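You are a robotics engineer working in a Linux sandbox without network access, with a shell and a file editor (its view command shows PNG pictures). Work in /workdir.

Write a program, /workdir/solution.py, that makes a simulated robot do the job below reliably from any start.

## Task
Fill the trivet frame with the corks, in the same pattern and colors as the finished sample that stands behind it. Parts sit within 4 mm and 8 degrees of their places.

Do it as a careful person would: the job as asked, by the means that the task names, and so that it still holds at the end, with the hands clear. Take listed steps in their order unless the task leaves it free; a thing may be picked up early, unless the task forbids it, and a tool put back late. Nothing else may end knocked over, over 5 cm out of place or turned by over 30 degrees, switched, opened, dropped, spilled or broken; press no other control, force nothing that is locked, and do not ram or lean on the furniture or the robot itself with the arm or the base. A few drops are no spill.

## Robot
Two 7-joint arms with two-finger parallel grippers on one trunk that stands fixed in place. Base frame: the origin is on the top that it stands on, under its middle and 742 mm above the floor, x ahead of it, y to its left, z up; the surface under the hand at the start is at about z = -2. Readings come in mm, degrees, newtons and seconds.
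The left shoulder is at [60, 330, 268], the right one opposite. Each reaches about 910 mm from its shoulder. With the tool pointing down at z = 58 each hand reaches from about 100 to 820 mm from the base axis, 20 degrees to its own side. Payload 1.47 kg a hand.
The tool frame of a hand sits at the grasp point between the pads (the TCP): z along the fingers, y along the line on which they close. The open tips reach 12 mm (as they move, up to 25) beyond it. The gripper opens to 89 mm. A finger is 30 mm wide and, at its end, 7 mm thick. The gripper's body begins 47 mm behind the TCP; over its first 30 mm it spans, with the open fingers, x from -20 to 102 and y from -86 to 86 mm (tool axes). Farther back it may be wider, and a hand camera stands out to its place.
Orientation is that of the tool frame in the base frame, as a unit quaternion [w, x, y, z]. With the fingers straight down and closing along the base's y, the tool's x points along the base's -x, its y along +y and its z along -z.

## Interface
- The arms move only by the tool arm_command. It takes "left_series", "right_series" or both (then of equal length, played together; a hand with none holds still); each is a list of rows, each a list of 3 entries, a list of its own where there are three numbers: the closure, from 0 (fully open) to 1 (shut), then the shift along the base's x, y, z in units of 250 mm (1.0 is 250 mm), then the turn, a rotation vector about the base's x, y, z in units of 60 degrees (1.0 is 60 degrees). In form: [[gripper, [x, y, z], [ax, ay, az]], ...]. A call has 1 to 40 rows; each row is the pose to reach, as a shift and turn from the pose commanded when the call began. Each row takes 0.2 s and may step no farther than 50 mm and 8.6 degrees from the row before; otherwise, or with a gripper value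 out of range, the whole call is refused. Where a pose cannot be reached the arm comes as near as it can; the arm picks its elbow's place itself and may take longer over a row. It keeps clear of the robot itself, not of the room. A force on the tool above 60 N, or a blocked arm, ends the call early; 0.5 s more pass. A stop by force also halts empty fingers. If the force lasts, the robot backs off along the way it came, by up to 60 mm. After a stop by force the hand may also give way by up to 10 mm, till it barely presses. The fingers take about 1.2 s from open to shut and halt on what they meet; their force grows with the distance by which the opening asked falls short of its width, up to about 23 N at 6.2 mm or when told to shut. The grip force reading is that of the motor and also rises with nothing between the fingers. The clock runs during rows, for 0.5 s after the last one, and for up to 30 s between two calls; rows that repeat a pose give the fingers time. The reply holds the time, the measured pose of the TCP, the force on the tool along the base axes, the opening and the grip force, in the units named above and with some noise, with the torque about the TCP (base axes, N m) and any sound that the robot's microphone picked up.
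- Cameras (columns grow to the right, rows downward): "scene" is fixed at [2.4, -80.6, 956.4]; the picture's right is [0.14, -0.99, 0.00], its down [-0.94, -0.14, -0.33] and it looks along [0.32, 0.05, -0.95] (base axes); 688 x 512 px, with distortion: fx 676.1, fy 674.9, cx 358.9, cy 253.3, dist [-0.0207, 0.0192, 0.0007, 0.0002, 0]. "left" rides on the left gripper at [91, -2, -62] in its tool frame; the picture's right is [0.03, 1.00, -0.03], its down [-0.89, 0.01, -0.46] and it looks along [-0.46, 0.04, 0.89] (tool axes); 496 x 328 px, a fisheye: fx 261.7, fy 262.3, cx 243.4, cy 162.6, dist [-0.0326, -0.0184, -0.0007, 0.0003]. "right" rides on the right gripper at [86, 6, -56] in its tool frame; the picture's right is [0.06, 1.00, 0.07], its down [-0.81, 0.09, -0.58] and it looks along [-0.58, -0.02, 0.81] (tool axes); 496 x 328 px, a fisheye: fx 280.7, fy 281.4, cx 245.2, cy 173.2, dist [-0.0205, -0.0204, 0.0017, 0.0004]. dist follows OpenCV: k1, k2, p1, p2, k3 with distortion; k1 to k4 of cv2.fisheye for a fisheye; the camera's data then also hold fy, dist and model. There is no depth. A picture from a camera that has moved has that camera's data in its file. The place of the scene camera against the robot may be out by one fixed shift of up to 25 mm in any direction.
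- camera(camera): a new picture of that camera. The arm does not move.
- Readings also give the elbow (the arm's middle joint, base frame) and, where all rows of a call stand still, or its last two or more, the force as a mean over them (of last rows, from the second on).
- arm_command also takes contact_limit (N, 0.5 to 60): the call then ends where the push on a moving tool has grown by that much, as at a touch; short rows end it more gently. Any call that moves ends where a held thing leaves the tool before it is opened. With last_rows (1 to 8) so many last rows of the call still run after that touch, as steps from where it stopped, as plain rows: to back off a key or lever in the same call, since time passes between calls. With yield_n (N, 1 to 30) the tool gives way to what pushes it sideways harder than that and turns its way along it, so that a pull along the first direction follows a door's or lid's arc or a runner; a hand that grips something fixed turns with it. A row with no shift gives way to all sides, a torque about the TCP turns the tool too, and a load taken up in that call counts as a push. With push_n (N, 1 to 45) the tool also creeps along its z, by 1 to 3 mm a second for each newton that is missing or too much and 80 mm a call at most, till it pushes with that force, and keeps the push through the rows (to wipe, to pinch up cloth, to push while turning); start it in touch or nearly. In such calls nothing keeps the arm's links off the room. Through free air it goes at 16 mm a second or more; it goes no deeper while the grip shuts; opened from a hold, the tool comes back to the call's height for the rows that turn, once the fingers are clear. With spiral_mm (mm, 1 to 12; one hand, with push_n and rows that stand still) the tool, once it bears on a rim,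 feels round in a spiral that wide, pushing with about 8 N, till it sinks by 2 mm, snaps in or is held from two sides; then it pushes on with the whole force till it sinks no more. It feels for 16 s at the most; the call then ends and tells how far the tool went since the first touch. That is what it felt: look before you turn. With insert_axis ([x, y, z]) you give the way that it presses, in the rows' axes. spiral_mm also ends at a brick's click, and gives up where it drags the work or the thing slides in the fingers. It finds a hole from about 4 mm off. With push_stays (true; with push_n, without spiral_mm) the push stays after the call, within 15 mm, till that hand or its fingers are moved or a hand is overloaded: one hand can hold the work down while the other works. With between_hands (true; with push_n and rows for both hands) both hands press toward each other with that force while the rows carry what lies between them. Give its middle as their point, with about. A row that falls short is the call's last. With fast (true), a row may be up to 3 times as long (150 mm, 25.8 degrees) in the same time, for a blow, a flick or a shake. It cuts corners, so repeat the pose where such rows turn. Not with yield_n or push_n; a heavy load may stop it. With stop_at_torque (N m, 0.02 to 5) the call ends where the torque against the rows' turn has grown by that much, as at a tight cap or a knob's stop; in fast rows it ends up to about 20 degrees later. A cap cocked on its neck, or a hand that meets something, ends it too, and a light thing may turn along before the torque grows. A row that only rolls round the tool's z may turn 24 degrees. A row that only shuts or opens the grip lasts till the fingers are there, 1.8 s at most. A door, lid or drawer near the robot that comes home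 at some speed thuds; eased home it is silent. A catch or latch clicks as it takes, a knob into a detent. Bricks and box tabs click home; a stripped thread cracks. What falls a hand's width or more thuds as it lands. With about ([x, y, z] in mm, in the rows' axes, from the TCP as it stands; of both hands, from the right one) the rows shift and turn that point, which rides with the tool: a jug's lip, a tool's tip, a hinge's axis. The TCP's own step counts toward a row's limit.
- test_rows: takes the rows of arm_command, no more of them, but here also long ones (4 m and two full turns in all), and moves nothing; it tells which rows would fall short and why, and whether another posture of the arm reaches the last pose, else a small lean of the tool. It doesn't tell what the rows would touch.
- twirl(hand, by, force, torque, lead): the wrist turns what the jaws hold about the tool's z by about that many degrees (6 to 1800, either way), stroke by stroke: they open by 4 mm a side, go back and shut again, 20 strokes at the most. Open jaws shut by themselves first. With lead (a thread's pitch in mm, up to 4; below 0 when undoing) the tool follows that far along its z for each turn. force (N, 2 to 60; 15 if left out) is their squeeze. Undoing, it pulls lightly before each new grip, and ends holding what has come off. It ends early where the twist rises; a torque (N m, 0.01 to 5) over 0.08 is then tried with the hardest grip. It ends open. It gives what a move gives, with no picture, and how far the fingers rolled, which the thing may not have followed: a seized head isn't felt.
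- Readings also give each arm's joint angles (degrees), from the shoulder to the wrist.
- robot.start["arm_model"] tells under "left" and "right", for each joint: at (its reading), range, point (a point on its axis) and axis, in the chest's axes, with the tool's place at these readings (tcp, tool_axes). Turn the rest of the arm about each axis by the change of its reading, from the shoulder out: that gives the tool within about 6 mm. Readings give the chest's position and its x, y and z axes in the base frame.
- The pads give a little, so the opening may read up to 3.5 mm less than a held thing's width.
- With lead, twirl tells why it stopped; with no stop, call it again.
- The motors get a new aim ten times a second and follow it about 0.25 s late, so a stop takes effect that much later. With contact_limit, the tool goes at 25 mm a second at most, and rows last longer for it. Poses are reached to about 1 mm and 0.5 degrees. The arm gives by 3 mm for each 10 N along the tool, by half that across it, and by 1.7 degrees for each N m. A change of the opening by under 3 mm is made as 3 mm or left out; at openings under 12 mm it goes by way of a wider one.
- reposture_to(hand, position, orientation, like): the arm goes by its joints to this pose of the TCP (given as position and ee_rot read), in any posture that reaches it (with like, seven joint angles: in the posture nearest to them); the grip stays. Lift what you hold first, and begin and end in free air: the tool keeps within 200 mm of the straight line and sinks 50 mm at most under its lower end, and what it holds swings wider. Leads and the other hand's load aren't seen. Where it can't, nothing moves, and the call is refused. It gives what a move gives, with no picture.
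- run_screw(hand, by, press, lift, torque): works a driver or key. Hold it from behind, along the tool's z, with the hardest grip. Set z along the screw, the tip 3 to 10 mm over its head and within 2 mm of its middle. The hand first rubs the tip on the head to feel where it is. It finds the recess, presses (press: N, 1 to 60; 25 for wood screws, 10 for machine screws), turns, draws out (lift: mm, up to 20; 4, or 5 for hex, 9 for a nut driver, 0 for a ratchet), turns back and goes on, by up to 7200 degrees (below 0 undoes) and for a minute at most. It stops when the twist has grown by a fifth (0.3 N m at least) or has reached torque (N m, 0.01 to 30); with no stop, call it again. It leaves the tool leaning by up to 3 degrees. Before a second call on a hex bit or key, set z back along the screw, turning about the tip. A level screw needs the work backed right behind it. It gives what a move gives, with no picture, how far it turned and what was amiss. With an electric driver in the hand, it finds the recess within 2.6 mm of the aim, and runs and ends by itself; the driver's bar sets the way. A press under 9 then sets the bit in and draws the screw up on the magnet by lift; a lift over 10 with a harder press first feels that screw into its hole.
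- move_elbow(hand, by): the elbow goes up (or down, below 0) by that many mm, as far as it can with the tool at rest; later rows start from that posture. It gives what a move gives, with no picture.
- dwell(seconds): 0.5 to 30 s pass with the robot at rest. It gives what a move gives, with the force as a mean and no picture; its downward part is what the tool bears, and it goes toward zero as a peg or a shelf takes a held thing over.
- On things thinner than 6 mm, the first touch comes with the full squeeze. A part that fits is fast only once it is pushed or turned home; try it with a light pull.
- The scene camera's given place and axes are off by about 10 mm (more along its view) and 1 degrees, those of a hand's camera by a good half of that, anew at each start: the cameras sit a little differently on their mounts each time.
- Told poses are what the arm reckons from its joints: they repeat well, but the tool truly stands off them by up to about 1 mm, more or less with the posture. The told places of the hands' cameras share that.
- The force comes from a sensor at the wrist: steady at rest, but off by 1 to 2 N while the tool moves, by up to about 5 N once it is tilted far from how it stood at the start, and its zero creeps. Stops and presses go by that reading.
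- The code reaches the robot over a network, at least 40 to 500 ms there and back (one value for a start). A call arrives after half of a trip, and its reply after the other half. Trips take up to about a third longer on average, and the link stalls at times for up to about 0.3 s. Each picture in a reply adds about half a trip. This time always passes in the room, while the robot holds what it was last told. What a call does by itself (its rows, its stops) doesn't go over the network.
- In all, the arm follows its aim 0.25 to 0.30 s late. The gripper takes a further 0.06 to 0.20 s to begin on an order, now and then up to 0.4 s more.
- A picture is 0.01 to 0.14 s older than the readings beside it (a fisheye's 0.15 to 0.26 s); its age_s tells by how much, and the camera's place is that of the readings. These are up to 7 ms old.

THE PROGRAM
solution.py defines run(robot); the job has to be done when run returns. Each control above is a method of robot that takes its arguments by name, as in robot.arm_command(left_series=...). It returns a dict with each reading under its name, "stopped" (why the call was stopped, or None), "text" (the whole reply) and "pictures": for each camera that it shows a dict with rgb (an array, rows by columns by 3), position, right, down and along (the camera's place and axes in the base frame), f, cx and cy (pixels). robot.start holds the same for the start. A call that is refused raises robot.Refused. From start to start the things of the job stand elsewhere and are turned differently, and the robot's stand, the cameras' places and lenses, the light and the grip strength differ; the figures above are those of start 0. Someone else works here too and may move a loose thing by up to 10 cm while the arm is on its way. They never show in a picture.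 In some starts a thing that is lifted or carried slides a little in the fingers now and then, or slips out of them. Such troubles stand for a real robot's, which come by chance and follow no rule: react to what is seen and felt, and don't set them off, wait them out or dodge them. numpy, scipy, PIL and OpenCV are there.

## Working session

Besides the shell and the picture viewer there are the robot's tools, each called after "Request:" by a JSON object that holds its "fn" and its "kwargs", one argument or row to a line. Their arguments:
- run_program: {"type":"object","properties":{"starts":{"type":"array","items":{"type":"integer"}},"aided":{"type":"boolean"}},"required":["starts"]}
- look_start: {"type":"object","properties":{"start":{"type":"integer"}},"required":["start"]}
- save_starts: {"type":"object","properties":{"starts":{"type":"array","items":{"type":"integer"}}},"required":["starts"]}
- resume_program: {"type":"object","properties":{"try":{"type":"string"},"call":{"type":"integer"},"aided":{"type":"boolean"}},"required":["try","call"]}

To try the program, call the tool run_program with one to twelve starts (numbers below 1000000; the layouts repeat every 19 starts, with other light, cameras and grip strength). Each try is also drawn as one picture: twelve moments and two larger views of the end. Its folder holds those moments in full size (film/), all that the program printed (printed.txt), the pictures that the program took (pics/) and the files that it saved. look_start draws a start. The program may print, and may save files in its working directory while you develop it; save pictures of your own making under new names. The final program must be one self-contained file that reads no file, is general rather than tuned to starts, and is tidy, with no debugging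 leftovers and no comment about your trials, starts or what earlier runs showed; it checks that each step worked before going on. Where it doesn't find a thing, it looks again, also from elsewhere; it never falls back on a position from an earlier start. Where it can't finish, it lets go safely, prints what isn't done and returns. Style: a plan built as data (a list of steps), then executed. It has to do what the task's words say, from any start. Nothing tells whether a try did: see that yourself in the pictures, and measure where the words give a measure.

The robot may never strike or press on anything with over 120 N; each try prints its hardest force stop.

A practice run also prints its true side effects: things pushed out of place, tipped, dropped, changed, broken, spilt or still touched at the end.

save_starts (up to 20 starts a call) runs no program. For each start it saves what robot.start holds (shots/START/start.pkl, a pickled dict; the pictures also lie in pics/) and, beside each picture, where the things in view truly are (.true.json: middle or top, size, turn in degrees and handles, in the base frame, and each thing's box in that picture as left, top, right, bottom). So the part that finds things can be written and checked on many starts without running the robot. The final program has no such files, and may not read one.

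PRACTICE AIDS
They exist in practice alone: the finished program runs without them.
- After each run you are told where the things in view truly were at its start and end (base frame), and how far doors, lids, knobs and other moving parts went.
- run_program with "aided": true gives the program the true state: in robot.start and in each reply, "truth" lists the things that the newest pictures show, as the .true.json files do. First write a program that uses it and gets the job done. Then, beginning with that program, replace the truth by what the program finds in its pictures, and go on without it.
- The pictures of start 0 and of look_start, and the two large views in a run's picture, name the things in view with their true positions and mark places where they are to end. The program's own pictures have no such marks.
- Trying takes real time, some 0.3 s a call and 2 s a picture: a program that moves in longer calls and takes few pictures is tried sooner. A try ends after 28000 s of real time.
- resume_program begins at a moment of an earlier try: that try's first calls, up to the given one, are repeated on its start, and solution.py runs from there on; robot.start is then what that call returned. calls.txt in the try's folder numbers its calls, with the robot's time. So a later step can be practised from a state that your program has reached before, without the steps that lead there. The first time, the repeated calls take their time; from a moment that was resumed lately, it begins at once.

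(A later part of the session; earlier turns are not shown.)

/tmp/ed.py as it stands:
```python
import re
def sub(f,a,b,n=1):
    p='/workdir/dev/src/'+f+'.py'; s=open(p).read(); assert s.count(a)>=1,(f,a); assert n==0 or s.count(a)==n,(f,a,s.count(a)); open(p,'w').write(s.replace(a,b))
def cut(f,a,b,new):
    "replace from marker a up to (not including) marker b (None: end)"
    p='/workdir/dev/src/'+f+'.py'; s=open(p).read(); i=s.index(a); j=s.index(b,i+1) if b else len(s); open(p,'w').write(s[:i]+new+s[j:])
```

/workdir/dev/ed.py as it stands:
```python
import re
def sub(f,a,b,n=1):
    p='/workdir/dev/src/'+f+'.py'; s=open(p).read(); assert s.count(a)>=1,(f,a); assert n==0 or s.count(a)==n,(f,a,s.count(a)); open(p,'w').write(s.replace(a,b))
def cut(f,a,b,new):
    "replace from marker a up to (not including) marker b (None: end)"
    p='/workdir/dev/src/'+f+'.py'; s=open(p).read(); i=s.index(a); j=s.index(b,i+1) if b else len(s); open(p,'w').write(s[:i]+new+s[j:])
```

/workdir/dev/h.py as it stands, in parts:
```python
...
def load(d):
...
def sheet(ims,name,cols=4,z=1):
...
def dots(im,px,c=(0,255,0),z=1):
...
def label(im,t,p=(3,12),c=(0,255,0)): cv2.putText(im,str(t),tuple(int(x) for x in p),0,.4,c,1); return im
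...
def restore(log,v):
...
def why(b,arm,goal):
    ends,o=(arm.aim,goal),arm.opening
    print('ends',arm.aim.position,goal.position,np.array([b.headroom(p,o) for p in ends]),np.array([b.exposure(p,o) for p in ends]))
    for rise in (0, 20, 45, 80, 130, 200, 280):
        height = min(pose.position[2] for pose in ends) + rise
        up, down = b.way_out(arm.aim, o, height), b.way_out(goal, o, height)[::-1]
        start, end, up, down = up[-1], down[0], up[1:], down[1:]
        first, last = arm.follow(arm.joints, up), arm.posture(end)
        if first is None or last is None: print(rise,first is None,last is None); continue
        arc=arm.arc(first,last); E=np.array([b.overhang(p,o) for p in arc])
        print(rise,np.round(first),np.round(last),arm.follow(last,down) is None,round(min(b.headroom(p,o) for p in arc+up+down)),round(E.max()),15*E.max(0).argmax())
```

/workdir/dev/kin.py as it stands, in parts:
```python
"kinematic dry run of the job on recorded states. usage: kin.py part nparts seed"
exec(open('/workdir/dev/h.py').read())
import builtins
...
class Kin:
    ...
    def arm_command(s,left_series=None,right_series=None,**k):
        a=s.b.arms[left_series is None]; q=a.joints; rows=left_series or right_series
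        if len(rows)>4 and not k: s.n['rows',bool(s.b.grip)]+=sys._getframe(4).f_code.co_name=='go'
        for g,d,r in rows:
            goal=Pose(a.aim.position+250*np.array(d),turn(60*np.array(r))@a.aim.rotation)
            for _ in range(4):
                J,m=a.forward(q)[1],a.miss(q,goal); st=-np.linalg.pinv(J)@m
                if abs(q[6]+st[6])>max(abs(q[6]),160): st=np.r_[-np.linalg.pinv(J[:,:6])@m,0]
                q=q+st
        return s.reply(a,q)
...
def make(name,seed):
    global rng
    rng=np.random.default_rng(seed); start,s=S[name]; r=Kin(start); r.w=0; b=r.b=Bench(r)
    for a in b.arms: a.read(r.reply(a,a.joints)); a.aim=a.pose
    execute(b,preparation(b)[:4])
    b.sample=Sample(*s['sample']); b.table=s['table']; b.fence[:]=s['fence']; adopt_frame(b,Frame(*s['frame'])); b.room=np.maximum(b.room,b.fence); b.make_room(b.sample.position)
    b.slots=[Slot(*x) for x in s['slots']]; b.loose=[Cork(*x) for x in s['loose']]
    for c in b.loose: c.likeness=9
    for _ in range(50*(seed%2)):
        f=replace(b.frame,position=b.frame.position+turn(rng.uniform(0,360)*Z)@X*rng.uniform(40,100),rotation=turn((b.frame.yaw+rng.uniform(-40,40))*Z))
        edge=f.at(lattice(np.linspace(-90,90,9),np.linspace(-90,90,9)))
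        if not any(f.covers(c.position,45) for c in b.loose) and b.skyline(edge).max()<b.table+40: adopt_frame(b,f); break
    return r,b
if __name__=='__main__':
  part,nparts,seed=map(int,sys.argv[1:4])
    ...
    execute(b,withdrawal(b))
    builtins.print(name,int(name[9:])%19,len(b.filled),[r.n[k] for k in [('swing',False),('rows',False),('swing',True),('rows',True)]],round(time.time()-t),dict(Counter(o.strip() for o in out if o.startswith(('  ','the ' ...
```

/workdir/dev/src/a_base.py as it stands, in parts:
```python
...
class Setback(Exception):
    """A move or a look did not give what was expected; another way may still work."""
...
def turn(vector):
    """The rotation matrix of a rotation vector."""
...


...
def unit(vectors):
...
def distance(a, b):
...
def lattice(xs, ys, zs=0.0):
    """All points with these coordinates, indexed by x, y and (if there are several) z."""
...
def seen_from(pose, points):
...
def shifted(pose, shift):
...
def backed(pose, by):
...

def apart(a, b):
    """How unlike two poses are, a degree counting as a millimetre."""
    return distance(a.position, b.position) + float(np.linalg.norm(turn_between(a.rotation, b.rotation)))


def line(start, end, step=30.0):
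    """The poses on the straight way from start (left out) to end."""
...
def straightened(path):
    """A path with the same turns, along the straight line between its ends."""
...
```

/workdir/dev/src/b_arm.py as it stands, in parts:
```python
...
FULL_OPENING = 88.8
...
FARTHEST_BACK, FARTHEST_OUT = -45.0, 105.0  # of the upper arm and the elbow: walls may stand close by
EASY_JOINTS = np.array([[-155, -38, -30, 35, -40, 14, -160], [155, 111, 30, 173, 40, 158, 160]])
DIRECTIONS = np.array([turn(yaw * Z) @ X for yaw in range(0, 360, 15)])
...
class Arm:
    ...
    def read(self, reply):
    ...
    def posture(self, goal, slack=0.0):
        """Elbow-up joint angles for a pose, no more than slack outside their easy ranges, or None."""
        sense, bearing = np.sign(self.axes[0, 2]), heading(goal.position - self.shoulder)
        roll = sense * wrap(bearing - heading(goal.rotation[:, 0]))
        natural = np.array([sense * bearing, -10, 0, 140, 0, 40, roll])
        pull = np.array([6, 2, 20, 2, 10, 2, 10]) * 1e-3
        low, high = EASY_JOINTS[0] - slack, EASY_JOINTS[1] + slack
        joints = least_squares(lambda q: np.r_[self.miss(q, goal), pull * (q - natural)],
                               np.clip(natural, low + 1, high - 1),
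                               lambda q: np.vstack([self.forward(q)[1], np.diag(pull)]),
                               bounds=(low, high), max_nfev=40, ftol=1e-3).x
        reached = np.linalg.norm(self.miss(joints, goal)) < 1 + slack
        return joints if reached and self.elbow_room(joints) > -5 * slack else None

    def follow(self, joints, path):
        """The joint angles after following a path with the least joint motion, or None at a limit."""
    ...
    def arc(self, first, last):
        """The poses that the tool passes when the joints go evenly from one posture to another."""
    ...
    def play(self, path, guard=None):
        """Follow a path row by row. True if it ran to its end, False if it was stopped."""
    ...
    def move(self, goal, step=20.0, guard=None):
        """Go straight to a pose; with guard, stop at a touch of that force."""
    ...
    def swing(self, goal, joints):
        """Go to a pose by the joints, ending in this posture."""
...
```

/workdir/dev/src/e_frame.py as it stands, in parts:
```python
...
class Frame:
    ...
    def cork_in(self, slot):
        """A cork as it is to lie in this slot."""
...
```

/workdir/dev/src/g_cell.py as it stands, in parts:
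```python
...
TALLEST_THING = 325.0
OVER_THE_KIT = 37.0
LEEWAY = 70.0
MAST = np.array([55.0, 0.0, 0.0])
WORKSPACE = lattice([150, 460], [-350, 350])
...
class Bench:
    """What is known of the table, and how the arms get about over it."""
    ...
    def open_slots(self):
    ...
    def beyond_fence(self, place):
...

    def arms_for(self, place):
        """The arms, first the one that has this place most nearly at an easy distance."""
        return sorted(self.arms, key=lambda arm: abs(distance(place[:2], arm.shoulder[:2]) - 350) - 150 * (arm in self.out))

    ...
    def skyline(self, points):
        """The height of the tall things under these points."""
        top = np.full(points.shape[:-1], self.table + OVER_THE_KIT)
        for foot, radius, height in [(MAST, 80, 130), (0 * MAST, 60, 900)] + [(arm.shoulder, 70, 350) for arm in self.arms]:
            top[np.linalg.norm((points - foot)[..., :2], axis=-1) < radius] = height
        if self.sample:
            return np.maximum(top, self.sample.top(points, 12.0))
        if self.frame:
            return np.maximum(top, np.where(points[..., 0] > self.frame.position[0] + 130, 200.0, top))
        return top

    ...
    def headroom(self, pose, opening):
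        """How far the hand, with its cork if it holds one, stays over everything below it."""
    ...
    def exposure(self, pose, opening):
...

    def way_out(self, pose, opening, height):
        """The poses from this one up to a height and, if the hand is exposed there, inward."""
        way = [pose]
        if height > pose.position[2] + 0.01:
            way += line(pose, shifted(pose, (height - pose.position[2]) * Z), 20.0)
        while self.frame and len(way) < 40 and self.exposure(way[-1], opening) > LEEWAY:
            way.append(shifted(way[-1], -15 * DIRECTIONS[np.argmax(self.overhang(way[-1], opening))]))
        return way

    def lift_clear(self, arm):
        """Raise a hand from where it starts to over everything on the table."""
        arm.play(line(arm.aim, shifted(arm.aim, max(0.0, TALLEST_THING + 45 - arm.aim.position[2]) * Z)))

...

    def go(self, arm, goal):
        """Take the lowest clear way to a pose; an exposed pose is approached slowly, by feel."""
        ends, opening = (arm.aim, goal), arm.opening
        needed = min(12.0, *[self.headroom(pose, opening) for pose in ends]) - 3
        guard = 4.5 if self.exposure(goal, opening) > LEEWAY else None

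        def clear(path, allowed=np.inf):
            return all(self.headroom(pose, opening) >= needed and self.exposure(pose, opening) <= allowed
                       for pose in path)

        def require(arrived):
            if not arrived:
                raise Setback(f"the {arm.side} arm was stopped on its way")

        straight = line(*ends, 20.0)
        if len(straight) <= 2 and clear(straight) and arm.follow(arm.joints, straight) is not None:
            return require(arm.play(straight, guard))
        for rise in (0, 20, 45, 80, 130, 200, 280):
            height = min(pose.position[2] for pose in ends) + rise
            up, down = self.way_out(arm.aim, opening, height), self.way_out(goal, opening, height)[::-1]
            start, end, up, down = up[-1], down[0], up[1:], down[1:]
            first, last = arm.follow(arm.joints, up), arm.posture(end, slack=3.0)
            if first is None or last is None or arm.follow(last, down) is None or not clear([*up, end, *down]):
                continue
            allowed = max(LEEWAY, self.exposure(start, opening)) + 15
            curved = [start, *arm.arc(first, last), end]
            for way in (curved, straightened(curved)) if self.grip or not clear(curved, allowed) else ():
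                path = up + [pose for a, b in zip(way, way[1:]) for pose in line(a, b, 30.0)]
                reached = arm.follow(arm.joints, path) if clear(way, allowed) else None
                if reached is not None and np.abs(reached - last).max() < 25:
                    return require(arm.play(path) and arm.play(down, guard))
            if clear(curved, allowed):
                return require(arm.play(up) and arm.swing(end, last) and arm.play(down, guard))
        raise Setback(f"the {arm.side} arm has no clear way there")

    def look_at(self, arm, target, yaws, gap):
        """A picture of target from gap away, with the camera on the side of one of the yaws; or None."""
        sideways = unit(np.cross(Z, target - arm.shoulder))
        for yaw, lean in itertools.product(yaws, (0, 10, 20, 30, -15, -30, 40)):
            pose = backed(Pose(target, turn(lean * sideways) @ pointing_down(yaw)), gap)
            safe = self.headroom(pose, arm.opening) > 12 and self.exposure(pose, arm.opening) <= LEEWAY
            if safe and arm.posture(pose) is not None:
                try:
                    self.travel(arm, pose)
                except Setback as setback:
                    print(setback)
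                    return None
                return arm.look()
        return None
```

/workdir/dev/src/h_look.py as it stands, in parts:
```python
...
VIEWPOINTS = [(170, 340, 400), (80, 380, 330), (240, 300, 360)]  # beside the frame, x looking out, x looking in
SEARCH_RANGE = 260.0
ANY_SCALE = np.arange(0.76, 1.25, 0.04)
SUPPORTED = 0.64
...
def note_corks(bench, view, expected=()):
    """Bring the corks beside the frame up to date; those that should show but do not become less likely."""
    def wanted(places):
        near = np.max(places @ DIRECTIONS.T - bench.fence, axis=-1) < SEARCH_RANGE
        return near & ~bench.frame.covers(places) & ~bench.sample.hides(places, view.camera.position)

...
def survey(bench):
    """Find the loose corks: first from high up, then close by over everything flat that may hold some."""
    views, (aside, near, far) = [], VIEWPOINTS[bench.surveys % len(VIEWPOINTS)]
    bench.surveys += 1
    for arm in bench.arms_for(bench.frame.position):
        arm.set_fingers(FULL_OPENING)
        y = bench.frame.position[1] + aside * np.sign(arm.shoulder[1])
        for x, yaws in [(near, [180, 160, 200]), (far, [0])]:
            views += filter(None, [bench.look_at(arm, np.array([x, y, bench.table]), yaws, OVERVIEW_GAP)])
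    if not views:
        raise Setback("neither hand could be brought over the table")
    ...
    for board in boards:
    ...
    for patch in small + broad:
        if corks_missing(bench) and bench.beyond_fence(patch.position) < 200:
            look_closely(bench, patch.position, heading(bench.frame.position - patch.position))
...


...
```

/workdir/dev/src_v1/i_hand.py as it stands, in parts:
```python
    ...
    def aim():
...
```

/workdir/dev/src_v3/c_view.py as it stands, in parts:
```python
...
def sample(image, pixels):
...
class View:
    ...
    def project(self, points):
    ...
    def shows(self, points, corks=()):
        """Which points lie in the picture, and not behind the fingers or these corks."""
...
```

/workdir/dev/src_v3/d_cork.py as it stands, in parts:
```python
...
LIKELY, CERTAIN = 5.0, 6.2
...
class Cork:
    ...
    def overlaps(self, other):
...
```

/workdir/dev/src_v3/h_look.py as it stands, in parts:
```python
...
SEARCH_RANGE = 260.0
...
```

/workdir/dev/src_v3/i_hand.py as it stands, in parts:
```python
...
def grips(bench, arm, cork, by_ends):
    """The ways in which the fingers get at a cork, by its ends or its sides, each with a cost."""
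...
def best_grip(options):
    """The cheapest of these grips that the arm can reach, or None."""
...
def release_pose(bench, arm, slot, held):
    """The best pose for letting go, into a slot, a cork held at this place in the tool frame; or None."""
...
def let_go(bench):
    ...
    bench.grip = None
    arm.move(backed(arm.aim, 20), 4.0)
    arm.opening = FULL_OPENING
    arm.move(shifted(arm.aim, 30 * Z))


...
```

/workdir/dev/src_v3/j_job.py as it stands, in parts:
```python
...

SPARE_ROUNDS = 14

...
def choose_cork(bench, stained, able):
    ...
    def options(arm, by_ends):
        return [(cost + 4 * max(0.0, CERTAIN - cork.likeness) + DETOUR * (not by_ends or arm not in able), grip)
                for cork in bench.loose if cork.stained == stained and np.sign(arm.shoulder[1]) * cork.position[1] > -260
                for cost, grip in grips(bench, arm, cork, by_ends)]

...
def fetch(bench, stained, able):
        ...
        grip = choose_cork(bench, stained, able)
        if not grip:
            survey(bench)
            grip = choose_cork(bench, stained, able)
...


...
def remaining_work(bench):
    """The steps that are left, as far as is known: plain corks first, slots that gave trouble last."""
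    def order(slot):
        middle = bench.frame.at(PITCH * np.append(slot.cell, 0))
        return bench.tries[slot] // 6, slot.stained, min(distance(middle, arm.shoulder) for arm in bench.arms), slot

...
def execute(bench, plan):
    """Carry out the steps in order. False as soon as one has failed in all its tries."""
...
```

```bash
cd /workdir && export OMP_NUM_THREADS=1 OPENBLAS_NUM_THREADS=1 && cat > dev/mkstates.py <<'E'
exec(open('/workdir/dev/h.py').read())
S={}
for d in sorted(glob.glob('runs/0*_*')):
    try: log,vs=load(d)
    except Exception: continue
    v=[v for v in vs if v.tag=='review_grip' and 'state' in v.extra]
    if v:
        s=v[0].extra['state']; L=[c for c in s['loose'] if c[4]>=CERTAIN]
        for c in vs[-1].extra['state']['vacated']:
            if not any(Cork(*c).overlaps(Cork(*o)) for o in L): L.append(c)
        s['loose']=L; n=Counter(c[3] for c in L)
        if n[True]>=8 and n[False]>=10: S[d[5:]]=({k:x for k,x in log[0][2].items() if k!='pictures'},s)
print(sorted({int(n[9:])%19 for n in S}))
pickle.dump(S,open('dev/states.pkl','wb'))
E
python dev/mkstates.py
python - <<'E'
s=open('/workdir/dev/kin.py').read()
s=s.replace("if __name__=='__main__':","""_go=Bench.go
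def go(b,arm,goal):
    try: return _go(b,arm,goal)
    except Setback:
        if os.environ.get('WHY'):
            global print
            p=print; print=builtins.print; print(sys._getframe(2).f_code.co_name,arm.side,bool(b.grip),np.round(arm.joints)); why(b,arm,goal); print=p
        raise
Bench.go=go
if __name__=='__main__':""")
open('/workdir/dev/kin.py','w').write(s)
s=open('/workdir/dev/h.py').read().replace("arm.posture(end)","arm.posture(end,3.0)"); open('/workdir/dev/h.py','w').write(s)
E
WHY=1 python dev/kin.py 0 1 0 018_start203 015_start100 018_start216
```

```text
[0, 2, 3, 4, 5, 6, 7, 8, 9, 11, 12, 13, 14, 16, 17, 18]
line_up left True [ 26.   8. -22. 137.   5.  36. 158.]
ends [486.93 301.48  74.05] [306.51  -2.87  73.73] [3.82 1.99] [ 44.44 -49.86]
0 [ 26.   8. -22. 137.   5.  36. 158.] [  51.    8.    0.  135.    7.   43. -143.] False -72 88 345
20 [ 27.   5. -23. 136.   3.  39. 160.] [  51.    5.    0.  134.    6.   46. -143.] False -51 88 345
45 [ 61.   2. -58. 135.   3.  44. 160.] [  51.    2.   -0.  133.    6.   50. -142.] False -28 88 345
80 [ 104.   12. -102.  132.   15.   51.  150.] [  52.   -1.   -0.  130.    6.   56. -142.] False -37 82 345
130 [ 129.   11. -128.  128.   10.   59.  154.] [  52.   -5.   -0.  126.    5.   65. -141.] False -3 85 345
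200 [ 114.   22. -119.  119.   20.   73.  145.] [  51.   -8.   -0.  117.    5.   76. -140.] False 2 92 345
280 [ 114.   21. -122.  106.   18.   86.  146.] [  51.   -8.   -0.  104.    5.   89. -139.] False 2 110 345
018_start203 13 18 [40, 2, 5, 14] 9 {'the left arm has no clear way there': 1}
pick left False [ 26. -11.  22. 153.   7.  38.  28.]
ends [291.93  74.13  95.92] [193.1  425.27  87.07] [42.26 29.59] [-24.96 128.26]
0 False True
20 False True
45 False True
80 False True
130 False True
200 False True
280 False True
015_start100 5 18 [40, 1, 4, 16] 10 {'the left arm has no clear way there': 1}
pick right False [  0. -28.   0.  93.  -0. 115.   0.]
ends [ 320.  -330.2  520. ] [441.23 253.66  84.71] [465.22  25.31] [66.2   1.43]
0 [  0. -28.   0.  93.  -0. 115.   0.] [ 69.  45.  -9.  83. -31.  42.  82.] False -78 159 0
20 [  0. -28.   0.  93.  -0. 115.   0.] [ 69.  43.  -9.  82. -30.  44.  81.] False -59 154 0
45 [  0. -28.   0.  93.  -0. 115.   0.] [ 69.  41.  -8.  82. -30.  46.  80.] False -34 148 0
80 [  0. -28.   0.  93.  -0. 115.   0.] [ 68.  39.  -7.  80. -29.  50.  78.] False 1 141 0
130 [  0. -28.   0.  93.  -0. 115.   0.] [ 68.  36.  -5.  76. -28.  56.  75.] False 25 131 0
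200 [  0. -28.   0.  93.  -0. 115.   0.] [ 67.  34.  -4.  68. -26.  65.  70.] False 25 119 0
280 [  0. -28.   0.  93.  -0. 115.   0.] [ 66.  38.  -0.  49. -27.  79.  65.] False 25 109 0
018_start216 7 18 [44, 0, 7, 13] 8 {'the right arm has no clear way there': 1}
```

```bash
cd /workdir && cat > /tmp/e3.py <<'E'
exec(open('/workdir/dev/ed.py').read())
sub('b_arm','[[-155, -38, -30, 35, -40, 14, -160], [155, 111, 30, 173, 40, 158, 160]]','[[-155, -38, -20, 35, -40, 14, -154], [155, 111, 20, 173, 40, 158, 154]]')
sub('g_cell','''LEEWAY = 70.0
''','''LEEWAY = 70.0  # how far a hand may stick out over unknown ground
ROUTES = [(rise, LEEWAY) for rise in (0, 20, 45, 80, 130, 200, 280)] + [(300, 1.5 * LEEWAY)]
''')
sub('g_cell','def way_out(self, pose, opening, height):','def way_out(self, pose, opening, height, leeway):')
sub('g_cell','''            way += line(pose, shifted(pose, (height - pose.position[2]) * Z), 20.0)
        while self.frame and len(way) < 40 and self.exposure(way[-1], opening) > LEEWAY:''','''            way += line(pose, raised(pose, height), 20.0)
        while self.frame and len(way) < 40 and self.exposure(way[-1], opening) > leeway:''')
sub('g_cell','shifted(arm.aim, max(0.0, TALLEST_THING + 45 - arm.aim.position[2]) * Z)','raised(arm.aim, TALLEST_THING + 45)')
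sub('a_base','def apart(','''def raised(pose, height):
    return shifted(pose, max(0.0, height - pose.position[2]) * Z)


def apart(''')
cut('g_cell','    def go(self','    def look_at','''    def go(self, arm, goal):
        """Go to a pose, if need be after first straightening the arm out higher up."""
        if not (self.try_going(arm, goal) or self.try_going(arm, raised(arm.aim, 250.0)) and self.try_going(arm, goal)):
            raise Setback(f"the {arm.side} arm has no clear way there")

    def try_going(self, arm, goal):
        """Take the lowest clear way to a pose, if there is one; an exposed pose is approached by feel."""
        ends, opening = (arm.aim, goal), arm.opening
        needed = min(12.0, *[self.headroom(pose, opening) for pose in ends]) - 3
        guard = 4.5 if self.exposure(goal, opening) > LEEWAY else None

        def clear(path, allowed=np.inf):
            return all(self.headroom(pose, opening) >= needed and self.exposure(pose, opening) <= allowed
                       for pose in path)

        def require(arrived):
            if not arrived:
                raise Setback(f"the {arm.side} arm was stopped on its way")
            return True

        straight = line(*ends, 20.0)
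        if len(straight) <= 2 and clear(straight) and arm.follow(arm.joints, straight) is not None:
            return require(arm.play(straight, guard))
        for rise, leeway in ROUTES:
            height = min(pose.position[2] for pose in ends) + rise
            up, down = self.way_out(arm.aim, opening, height, leeway), self.way_out(goal, opening, height, leeway)[::-1]
            start, end, up, down = up[-1], down[0], up[1:], down[1:]
            first, last = arm.follow(arm.joints, up), arm.posture(end, slack=3.0)
            if first is None or last is None or arm.follow(last, down) is None or not clear([*up, end, *down]):
                continue
            allowed = max(leeway, self.exposure(start, opening)) + 15
            curved = [start, *arm.arc(first, last), end]
            for way in (curved, straightened(curved)) if self.grip or not clear(curved, allowed) else ():
                path = up + [pose for a, b in zip(way, way[1:]) for pose in line(a, b, 30.0)]
                reached = arm.follow(arm.joints, path) if clear(way, allowed) else None
                if reached is not None and np.abs(reached - last).max() < 25:
                    return require(arm.play(path) and arm.play(down, guard))
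            if clear(curved, allowed):
                return require(arm.play(up) and arm.swing(end, last) and arm.play(down, guard))
        return False

''')
sub('i_hand','''    arm.move(backed(arm.aim, 20), 4.0)
    arm.opening = FULL_OPENING
    arm.move(shifted(arm.aim, 30 * Z))''','''    arm.play(line(arm.aim, backed(arm.aim, 20), 4.0))
    arm.opening = FULL_OPENING
    arm.play(line(arm.aim, shifted(arm.aim, 30 * Z), 20.0))''')
E
python /tmp/e3.py
python - <<'E'
s=open('/workdir/dev/h.py').read().replace("for rise in (0, 20, 45, 80, 130, 200, 280):","for rise,lw in ROUTES:").replace("o, height)","o, height, lw)"); open('/workdir/dev/h.py','w').write(s)
s=open('/workdir/dev/mkstates.py').read().replace("if n[True]>=8 and n[False]>=10:","if n[True]+n[False]>=17:").replace("c[4]>=CERTAIN","c[4]>=CERTAIN or 15<c[0][2]-s['table']<24"); open('/workdir/dev/mkstates.py','w').write(s)
s=open('/workdir/dev/kin.py').read().replace("    for c in b.loose: c.likeness=9\n","    for c in b.loose: c.likeness=9\n    b.slots=[s for k in (True,False) for s in [s for s in b.slots if s.stained==k][:sum(c.stained==k for c in b.loose)]]\n").replace("len(b.filled),[","len(b.open_slots()),["); open('/workdir/dev/kin.py','w').write(s)
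E
export OMP_NUM_THREADS=1 OPENBLAS_NUM_THREADS=1; python dev/mkstates.py; for s in 0 1; do (python dev/kin.py 0 2 $s > /tmp/k0 2>&1 & python dev/kin.py 1 2 $s > /tmp/k1 2>&1; wait); cat /tmp/k0 /tmp/k1; done
```

```text
[0, 1, 2, 3, 4, 5, 6, 7, 8, 9, 10, 11, 12, 13, 14, 15, 16, 17, 18]
011_start0 0 0 [38, 0, 2, 0] 7 {}
012_start59 2 9 [101, 0, 6, 0] 10 {'no fitting cork can be taken': 6}
018_start213 4 9 [87, 0, 7, 0] 11 {'no fitting cork can be taken': 6}
014_start69 12 0 [36, 0, 4, 0] 7 {}
014_start72 15 0 [39, 0, 3, 0] 9 {}
014_start74 17 0 [40, 0, 9, 0] 10 {}
015_start101 6 0 [38, 0, 2, 0] 8 {}
015_start103 8 0 [37, 0, 6, 0] 8 {}
015_start109 14 0 [39, 0, 7, 0] 8 {}
015_start96 1 0 [38, 0, 2, 0] 7 {}
011_start10 10 0 [40, 0, 4, 0] 9 {'the right arm has no clear way there': 1}
014_start79 3 0 [41, 0, 1, 0] 9 {}
012_start68 11 0 [40, 0, 1, 0] 8 {}
018_start203 13 0 [37, 0, 4, 0] 7 {}
014_start73 16 0 [37, 0, 1, 0] 7 {}
015_start100 5 0 [40, 0, 3, 0] 11 {'the left arm has no clear way there': 1}
018_start216 7 0 [42, 0, 7, 0] 8 {}
018_start237 9 0 [40, 0, 9, 0] 8 {}
015_start113 18 0 [40, 0, 7, 0] 7 {}
011_start0 0 0 [38, 0, 0, 0] 7 {}
012_start59 2 9 [101, 0, 9, 0] 10 {'no fitting cork can be taken': 6}
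018_start213 4 9 [85, 0, 5, 0] 10 {'no fitting cork can be taken': 6}
014_start69 12 0 [37, 0, 4, 0] 8 {}
014_start72 15 0 [40, 0, 6, 0] 9 {}
014_start74 17 0 [38, 0, 9, 0] 10 {'the left arm has no clear way there': 2}
015_start101 6 0 [38, 0, 1, 0] 8 {}
015_start103 8 15 [35, 0, 2, 0] 6 {'the right arm has no clear way there': 1, 'there is no place to lay the cork aside': 5}
015_start109 14 0 [39, 0, 5, 0] 7 {}
015_start96 1 0 [38, 0, 6, 0] 6 {}
011_start10 10 16 [24, 0, 0, 0] 2 {'neither arm can reach the slot': 6}
014_start79 3 6 [36, 0, 2, 0] 7 {'neither arm can reach the slot': 6}
012_start68 11 6 [36, 0, 3, 0] 6 {'neither arm can reach the slot': 6}
018_start203 13 0 [38, 0, 4, 0] 7 {}
014_start73 16 0 [38, 0, 8, 0] 8 {}
015_start100 5 0 [40, 0, 5, 0] 10 {'the left arm has no clear way there': 1}
018_start216 7 0 [44, 0, 7, 0] 8 {}
018_start237 9 0 [40, 0, 7, 0] 7 {}
015_start113 18 0 [39, 0, 11, 0] 7 {}
```

```bash
cd /workdir && export OMP_NUM_THREADS=1 OPENBLAS_NUM_THREADS=1; sed -i "s/f_code.co_name=='go'/f_code.co_name=='try_going'/" dev/kin.py; cat > /tmp/t6.py <<'E'
__name__='x'
exec(open('/workdir/dev/kin.py').read())
print=lambda *a:None
for n in ['012_start59','018_start213']:
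    r,b=make(n,0); builtins.print(n,np.round(b.fence[::6]),[(*np.round(c.position).astype(int).tolist(),min([round(o[0],1) for a in b.arms for e in (True,False) for o in grips(b,a,c,e)],default=None)) for c in b.loose if not c.stained])
for n in ['015_start103','011_start10','014_start79','012_start68','014_start74']:
    r,b=make(n,1); builtins.print(n,S[n][1]['frame'][0],b.frame.position,round(b.frame.yaw),b.sample.position)
E
python /tmp/t6.py | sed 's/np.float64//g'; WHY=1 python dev/kin.py 0 1 0 011_start10 015_start100;  WHY=1 python dev/kin.py 0 1 1 014_start74 | head -10
```

```text
012_start59 [ 601.  447. -132.  248.] [(239, 400, 10, (2.5)), (228, 324, 10, (2.5)), (174, 331, 9, (2.6)), (185, 408, 10, (2.7)), (282, 315, 9, (2.5)), (294, 392, 8, (2.5)), (350, 384, 9, (2.5)), (339, 306, 8, (2.5)), (395, 288, 8, (2.9)), (406, 375, 10, (2.5))]
018_start213 [480. 582. -83.  53.] [(337, 462, 9, (2.9)), (184, 435, 10, (2.6)), (234, 462, 13, (3.0)), (285, 452, 11, (2.5)), (130, 425, 10, (3.9)), (221, 523, 6, (3.1)), (323, 538, 10, (3.8)), (116, 504, 9, (3.1)), (273, 530, 11, (2.7)), (171, 511, 11, (2.7))]
015_start103 [273.34 149.46   7.89] [176.58 142.26   7.89] -49 [499.34  54.46 108.39]
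011_start10 [312.39 113.84   5.94] [215.63 106.64   5.94] -35 [548.39 133.84 116.08]
014_start79 [360.26  28.16  11.72] [263.5   20.96  11.72] 0 [542.26  -3.84 119.28]
012_start68 [326.19 -57.71   7.52] [229.43 -64.91   7.52] -19 [594.19 -60.71 108.19]
014_start74 [278.46 251.17   8.55] [334.15 232.55   8.55] 9 [548.46 265.17 120.85]
pick right False [ -0. -28.  -0.  93.  -0. 115.  -0.]
ends [ 319.8 -330.   520. ] [ 249.26 -488.77   85.09] [467.85  29.11] [ 66.  300.4]
0 [ -0. -28.  -0.  93.  -0. 115.  -0.] [ 24. -16.   3. 158. -12.  55. -25.] False 29 103 270
20 [ -0. -28.  -0.  93.  -0. 115.  -0.] [ 24. -19.   3. 157. -12.  60. -26.] False 29 96 270
45 [ -0. -28.  -0.  93.  -0. 115.  -0.] [ 24. -23.   3. 155. -11.  65. -27.] False 29 92 270
80 [ -0. -28.  -0.  93.  -0. 115.  -0.] [ 25. -27.   3. 152. -10.  72. -29.] True 29 82 270
130 [ -0. -28.  -0.  93.  -0. 115.  -0.] [ 25. -30.   3. 146.  -9.  81. -31.] True 29 69 270
200 [ -0. -28.  -0.  93.  -0. 115.  -0.] [ 23. -35.   3. 138.  -9.  94. -35.] True 29 60 270
280 False True
300 False True
011_start10 10 0 [40, 2, 4, 15] 8 {'the right arm has no clear way there': 1}
pick left False [ 48. -25.   0. 138.  -0.  68.  33.]
ends [291.93  74.13 250.  ] [193.1  425.27  87.07] [196.35  29.59] [-42.11 128.26]
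0 False True
20 False True
45 False True
80 False True
130 False True
200 False True
280 False True
300 False True
015_start100 5 0 [40, 2, 3, 18] 9 {'the left arm has no clear way there': 1}
look_at left False [-41. -34.   6. 169.   6.  30. 157.]
ends [311.5  518.09 134.85] [187.01 543.78 141.46] [81.56 87.45] [14.64 59.63]
0 [-41. -34.   6. 169.   6.  30. 157.] [-59. -30.   0. 158.   0.  62. -49.] False 78 93 90
20 [-41. -38.   5. 167.   6.  35. 157.] [-59. -31.   0. 157.   0.  65. -49.] False 87 93 90
45 [-42. -41.   5. 164.   5.  41. 157.] [-59. -34.   0. 154.   0.  70. -49.] False 87 93 90
80 True False
130 True False
200 True False
280 True False
300 True False
```

```bash
cd /workdir && ls runs/018_start203 runs/018_start203/film | head -40; python - <<'E'
import cv2,glob,numpy as np
f=sorted(glob.glob('/workdir/runs/018_start203/film/*'))
print([cv2.imread(x).shape for x in f])
E
```

```text
runs/018_start203:
calls.txt
film
film.png
log.pkl
pics
printed.txt
solution.py

runs/018_start203/film:
00_0s.png
01_37s.png
02_63s.png
03_105s.png
04_138s.png
05_204s.png
06_254s.png
07_356s.png
08_444s.png
09_615s.png
10_721s.png
11_810s.png
[(400, 640, 3), (400, 640, 3), (400, 640, 3), (400, 640, 3), (400, 640, 3), (400, 640, 3), (400, 640, 3), (400, 640, 3), (400, 640, 3), (400, 640, 3), (400, 640, 3), (400, 640, 3)]
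```

View /workdir/start0/pics/000_scene.png

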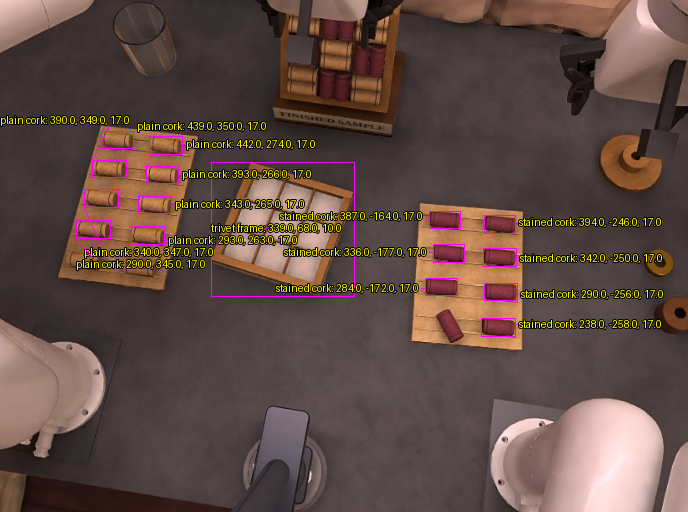

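```bash
cd /workdir && export OMP_NUM_THREADS=1 OPENBLAS_NUM_THREADS=1; cat > /tmp/t7.py <<'E'
exec(open('/workdir/dev/h.py').read())
log,vs=load('runs/018_start203')
P=np.array([[55,0,0],[55,0,120.],[125,0,0]])
V=[v for v in vs if v.shows(P).all() and v.call>40 and (seen_from(v.camera,P)[:,2]>0).all()]
print([(v.call,v.tag,np.round(v.camera.position)) for v in V])
ims=[]
for v in V[:4]:
    im=np.clip(v.rgb,0,255).astype(np.uint8).copy()
    for z in (0,130): dots(im,v.project(MAST+np.array([turn(a*Z)@X*80 for a in range(0,360,3)])+z*Z))
    ims.append(label(im,v.call))
f=sorted(glob.glob('/workdir/runs/018_start203/film/*'))
ims+=[cv2.resize(cv2.imread(x)[...,::-1],(496,328)) for x in (f[7],f[9])]
sheet(ims,'o.png',3,1)
E
python /tmp/t7.py
```

```text
[(53, 'survey', array([ 498., -123.,  407.]))]
```

View /workdir/o.png

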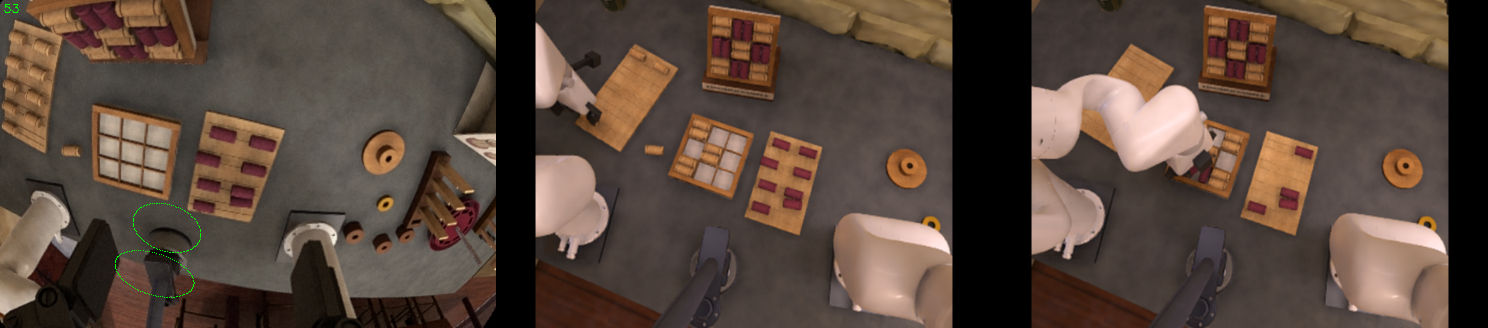

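```bash
cd /workdir && export OMP_NUM_THREADS=1 OPENBLAS_NUM_THREADS=1; cat > /tmp/t7.py <<'E'
exec(open('/workdir/dev/h.py').read())
P=np.array([[55,0,0],[55,0,120.],[0,0,60]]); ims=[]; A=[]
for d in ['018_start216','018_start203','014_start79','015_start109','014_start70','015_start101','012_start60']:
    log,vs=load('runs/'+d)
    A+=[v for v in vs if v.shows(P).all() and v.call>40 and (seen_from(v.camera,P)[:,2]>0).all()]
A.sort(key=lambda v:-abs(unit(v.camera.position-P[1])[1]))
K=[]
for v in A:
    if all(distance(v.camera.position,k.camera.position)>70 for k in K): K.append(v)
for v in K[:6]:
    z=4; im=cv2.resize(np.clip(v.rgb*1.6,0,255).astype(np.uint8),None,fx=z,fy=z,interpolation=cv2.INTER_CUBIC)
    dots(im,v.project(np.array([turn(a*Z)@X*65 for a in range(0,360,1)])),z=z)
    dots(im,v.project(lattice([0,50,100],[0],np.arange(0,200.))),(255,0,0),z=z)
    dots(im,v.project(lattice(np.arange(100.),[0],[0,50,100,150,200])),(255,0,0),z=z)
    c=(v.project(np.array([40,0,80.]))*z).astype(int)+300
    im=np.pad(im,((300,300),(300,300),(0,0)))[c[1]-200:c[1]+200,c[0]-220:c[0]+220].copy()
    ims.append(label(im,np.round(v.camera.position)))
sheet(ims,'o.png',3,1)
E
python /tmp/t7.py
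```

```text
(no output)
```

View /workdir/o.png

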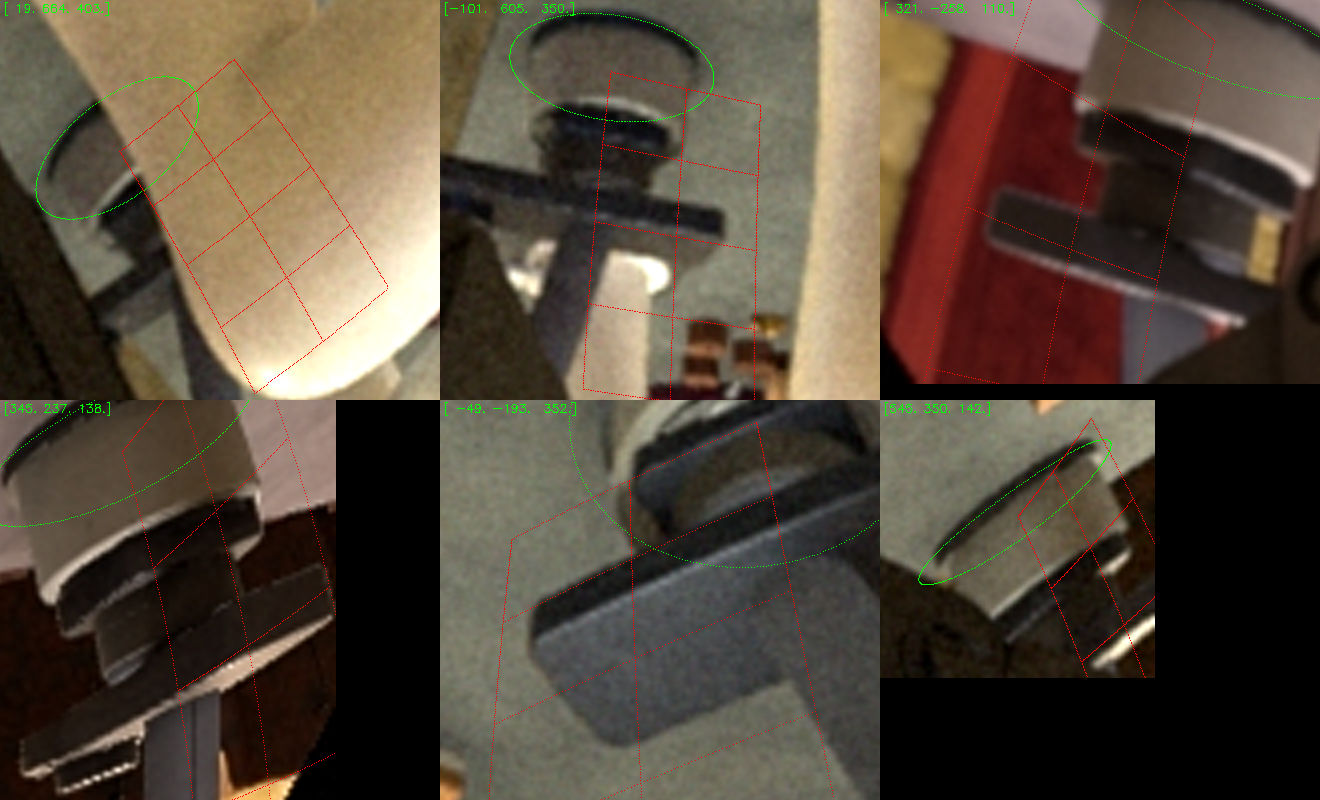

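```bash
cd /workdir && export OMP_NUM_THREADS=1 OPENBLAS_NUM_THREADS=1; cat > /tmp/e4.py <<'E'
exec(open('/workdir/dev/ed.py').read())
sub('g_cell','MAST = np.array([55.0, 0.0, 0.0])','MAST = [(45 * X, 55, 115), (0 * X, 60, 900)]  # its bracket and its pole: foot, radius and height')
sub('g_cell','[(MAST, 80, 130), (0 * MAST, 60, 900)] + ','MAST + ')
sub('g_cell','''ROUTES = [(rise, LEEWAY) for rise in (0, 20, 45, 80, 130, 200, 280)] + [(300, 1.5 * LEEWAY)]
''','''RISES = (0, 20, 45, 80, 130, 200, 280)
''')
sub('g_cell','''        for rise, leeway in ROUTES:
''','''        far_out = max(self.exposure(pose, opening) for pose in ends) > 2.5 * LEEWAY
        routes = [(rise, LEEWAY) for rise in sorted(RISES, reverse=far_out)]
        for rise, leeway in routes + [(rise, 1.5 * LEEWAY) for rise in reversed(RISES)]:
''')
sub('g_cell','reverse=far_out','reverse=bool(far_out)')
sub('g_cell','"""Take the lowest clear way to a pose, if there is one; an exposed pose is approached by feel."""','''"""Take a clear way to a pose, if there is one: low over known ground, else high and by feel."""''')
E
python /tmp/e4.py; sed -i 's/for rise,lw in ROUTES:/for rise,lw in [(r,LEEWAY) for r in RISES]:/' dev/h.py; cat > /tmp/t6.py <<'E'
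__name__='x'
exec(open('/workdir/dev/kin.py').read())
print=lambda *a:None
for n in ['012_start59','018_start213']:
    r,b=make(n,0); builtins.print(n,Counter(s.stained for s in b.slots),Counter(s.stained for s in b.loose))
    execute(b,remaining_work(b))
    for c in b.loose:
        if not c.stained: builtins.print(c.position,c.axis,[(a.side,e,len(o),bool(best_grip(o))) for a in b.arms for e in (True,False) for o in [list(grips(b,a,c,e))]])
    s=[s for s in b.open_slots() if not s.stained][0]; builtins.print(s,b.frame.cork_in(s).position,[bool(release_pose(b,a,s,28*Z)) for a in b.arms])
E
python /tmp/t6.py | sed 's/np.float64//g'
```

```text
012_start59 Counter({False: 10, True: 8}) Counter({False: 10, True: 10})
[173.54 331.43   8.88] [0.15 0.99 0.01] [('left', True, 24, False), ('left', False, 2, False), ('right', True, 24, True), ('right', False, 2, False)]
Slot(cell=(1, -1), half=1, stained=False, along_y=True) [406.2   95.2   13.22] [True, True]
018_start213 Counter({False: 10, True: 8}) Counter({False: 10, True: 8})
[130.46 425.46  10.41] [-0.17  0.99  0.02] [('left', True, 18, False), ('left', False, 8, False), ('right', True, 18, False), ('right', False, 8, False)]
Slot(cell=(1, -1), half=1, stained=False, along_y=True) [354.85 193.98  15.08] [True, True]
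```

```bash
cd /workdir && export OMP_NUM_THREADS=1 OPENBLAS_NUM_THREADS=1; cat > /tmp/t5.py <<'E'
exec(open('/workdir/dev/h.py').read())
for d in ['012_start59','018_start213','012_start61','014_start79','018_start216','015_start102','014_start74','015_start113']:
    log,vs=load('runs/'+d)
    for i,(n,k,r) in enumerate(log):
        if n=='reposture_to' and k['position'][2]<130 and np.hypot(k['position'][0]-60,abs(k['position'][1])-330)<175:
            print(d,i,k['hand'],np.round(k['position']),np.round(k['like']))
E
python /tmp/t5.py
```

```text
012_start59 195 left [211. 404.  85.] [-19. -33.   3. 171.  -7.  61. -20.]
012_start59 248 left [223. 324.  69.] [-70. -22.  78. 155.  16.  73. 160.]
018_start213 79 left [142. 227. 124.] [ 52. -21.  -0. 158.  -0.  83.  30.]
018_start213 272 left [186. 432.  87.] [-75. -17.  51. 157.   1.  72. 160.]
012_start61 219 left [183. 434.  91.] [-73. -17.  48. 157.   0.  73. 160.]
014_start79 240 left [194. 247.  86.] [  21.  -23.   -4.  165.   10.   67. -153.]
014_start79 255 left [112. 188.  76.] [  5. -24.  70. 157.  17.  74. 160.]
014_start79 269 left [193. 254.  87.] [  18.  -27.   -7.  168.   11.   67. -160.]
014_start74 226 left [172. 451.  84.] [-38. -24.   8. 166. -11.  65. 160.]
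```

```bash
cd /workdir && export OMP_NUM_THREADS=1 OPENBLAS_NUM_THREADS=1; cat > /tmp/e5.py <<'E'
exec(open('/workdir/dev/ed.py').read())
sub('b_arm','[[-155, -38, -20, 35, -40, 14, -154], [155, 111, 20, 173, 40, 158, 154]]','[[-155, -38, -90, 35, -40, 14, -160], [155, 111, 90, 173, 40, 158, 160]]')
sub('b_arm','low, high = EASY_JOINTS[0] - slack, EASY_JOINTS[1] + slack','low, high = EASY_JOINTS + np.outer((-slack, slack), (1, 1, 1, 1, 1, 1, 0))')
sub('b_arm','''        return joints if reached and self.elbow_room''','''        twisted = abs(joints[2]) > max(20, 4 * abs(joints[1])) + 10 * slack
        return joints if reached and not twisted and self.elbow_room''')
sub('j_job',''' and np.sign(arm.shoulder[1]) * cork.position[1] > -260''',''' and distance(cork.position, arm.shoulder) < 760''')
E
python /tmp/e5.py; for s in 0 1 3; do (python dev/kin.py 0 2 $s > /tmp/k0 2>&1 & python dev/kin.py 1 2 $s > /tmp/k1 2>&1; wait); echo seed $s; cat /tmp/k0 /tmp/k1 | grep -v '{}'; done; cat /tmp/k0
```

```text
seed 0
015_start100 5 0 [40, 2, 4, 18] 11 {'the left arm has no clear way there': 1}
seed 1
011_start10 10 0 [38, 3, 4, 15] 8 {'the left arm has no clear way there': 1}
015_start100 5 0 [42, 5, 8, 12] 12 {'the right arm has no clear way there': 1, 'the left arm has no clear way there': 1}
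018_start216 7 0 [41, 0, 11, 9] 9 {'the left arm has no clear way there': 1}
018_start237 9 18 [33, 0, 0, 0] 4 {'there is no place to lay the cork aside': 24}
seed 3
018_start203 13 6 [36, 0, 6, 8] 5 {'neither arm can reach the slot': 6}
015_start100 5 0 [40, 2, 9, 10] 10 {'the left arm has no clear way there': 1}
011_start0 0 0 [38, 0, 2, 16] 6 {}
012_start59 2 0 [39, 0, 10, 8] 7 {}
018_start213 4 0 [39, 0, 7, 18] 8 {}
014_start69 12 0 [36, 1, 6, 15] 7 {}
014_start72 15 0 [39, 1, 3, 15] 7 {}
014_start74 17 0 [37, 1, 7, 16] 8 {}
015_start101 6 0 [38, 3, 4, 15] 8 {}
015_start103 8 0 [37, 3, 5, 16] 8 {}
015_start109 14 0 [38, 2, 8, 11] 7 {}
015_start96 1 0 [38, 1, 5, 12] 6 {}
```

```bash
cd /workdir && export OMP_NUM_THREADS=1 OPENBLAS_NUM_THREADS=1; cat > /tmp/t8.py <<'E'
__name__='x'
exec(open('/workdir/dev/kin.py').read())
print=lambda *a:None
names=list({int(n[9:])%19:n for n in S}.values())
for n in names[int(sys.argv[1])::2]:
    bad=[]
    for seed in range(1,33,2):
        r,b=make(n,seed)
        k=sum(not any(release_pose(b,a,s,28*Z) for a in b.arms_for(b.frame.position)) for s in b.slots)
        if k: bad.append((*np.round(b.frame.position[:2]).astype(int).tolist(),k))
    builtins.print(int(n[9:])%19,np.round(S[n][1]['frame'][0][:2]),bad,flush=True)
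E
python /tmp/t8.py 0 > /tmp/k0 & python /tmp/t8.py 1 > /tmp/k1; wait; cat /tmp/k0 /tmp/k1
```

```text
0 [339.  68.] []
2 [331.  95.] []
4 [282. 225.] [(218, 251, 1)]
12 [311. 150.] []
15 [316. -84.] []
17 [278. 251.] []
6 [254.  58.] [(188, -8, 1), (170, 104, 1)]
8 [273. 149.] []
14 [299.  55.] []
1 [351. 195.] []
10 [312. 114.] []
3 [360.  28.] []
11 [326. -58.] []
13 [253.  55.] [(176, 80, 2)]
16 [315. 195.] []
5 [263. 132.] []
7 [287.  94.] []
9 [289. 116.] []
18 [267. 220.] [(226, 241, 1)]
```

```bash
cd /workdir && export OMP_NUM_THREADS=1 OPENBLAS_NUM_THREADS=1; cat > /tmp/e6.py <<'E'
exec(open('/workdir/dev/ed.py').read())
sub('h_look','SEARCH_RANGE = 260.0\n','')
sub('h_look','axis=-1) < SEARCH_RANGE','axis=-1) < bench.search_range()')
sub('h_look','bench.beyond_fence(patch.position) < 200:','bench.beyond_fence(patch.position) < bench.search_range() - 60:')
sub('g_cell','''    def arms_for(self''','''    def search_range(self):
        """How far beyond the fence corks are looked for; each new survey reaches farther."""
        return 160.0 + 100 * min(self.surveys, 4)

    def arms_for(self''')
sub('j_job','bench.tries[slot] // 6','bench.tries[slot] // 3')
sub('j_job','SPARE_ROUNDS = 14','SPARE_ROUNDS, MOST_SURVEYS = 16, 9')
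sub('j_job','''        if not grip:
            survey''','''        if not grip and bench.surveys < MOST_SURVEYS:
            survey''')
E
python /tmp/e6.py; cat > /tmp/t9.py <<'E'
exec(open('/workdir/dev/h.py').read())
log,vs=load('runs/018_start216'); P=np.array([493,633,7.]); ims=[]
for v in [v for v in vs if v.tag in('survey','look_closely') and 270<v.call<480]:
    if v.tag=='look_closely' and not v.shows(P[None])[0]: continue
    b=restore(log,v); b.surveys=4; b.loose=[]; note_corks(b,v)
    print(v.call,v.tag,np.round(v.camera.position),v.shows(P[None])[0],[(np.round(c.position),round(c.likeness,1),round(b.beyond_fence(c.position))) for c in b.loose if b.beyond_fence(c.position)>0])
    if v.shows(P[None])[0]:
        im=np.clip(v.rgb,0,255).astype(np.uint8).copy(); cv2.circle(im,tuple(v.project(P).astype(int).tolist()),16,(0,255,0)); ims.append(label(im,v.call))
sheet(ims[:6],'o.png',3)
E
python /tmp/t9.py | sed 's/array//g'
```

```text
280 survey [304. 167. 387.] True []
282 survey [406. 179. 388.] False []
285 survey [294.  19. 405.] True []
287 survey [417.   8. 405.] False []
325 survey [271. -96. 410.] False []
327 survey [ 447. -152.  404.] False []
330 survey [293. 329. 395.] True []
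368 survey [253. -69. 405.] True []
370 survey [487. -81. 404.] False []
373 survey [331. 242. 395.] True []
375 survey [476. 270. 388.] True []
408 survey [293.  20. 404.] True []
410 survey [417.   8. 405.] False []
413 survey [304. 168. 388.] True []
415 survey [406. 181. 387.] False []
448 survey [270. -96. 410.] False []
450 survey [ 447. -151.  404.] False []
453 survey [293. 329. 394.] True []
459 look_closely [388. 282. 173.] True []
```

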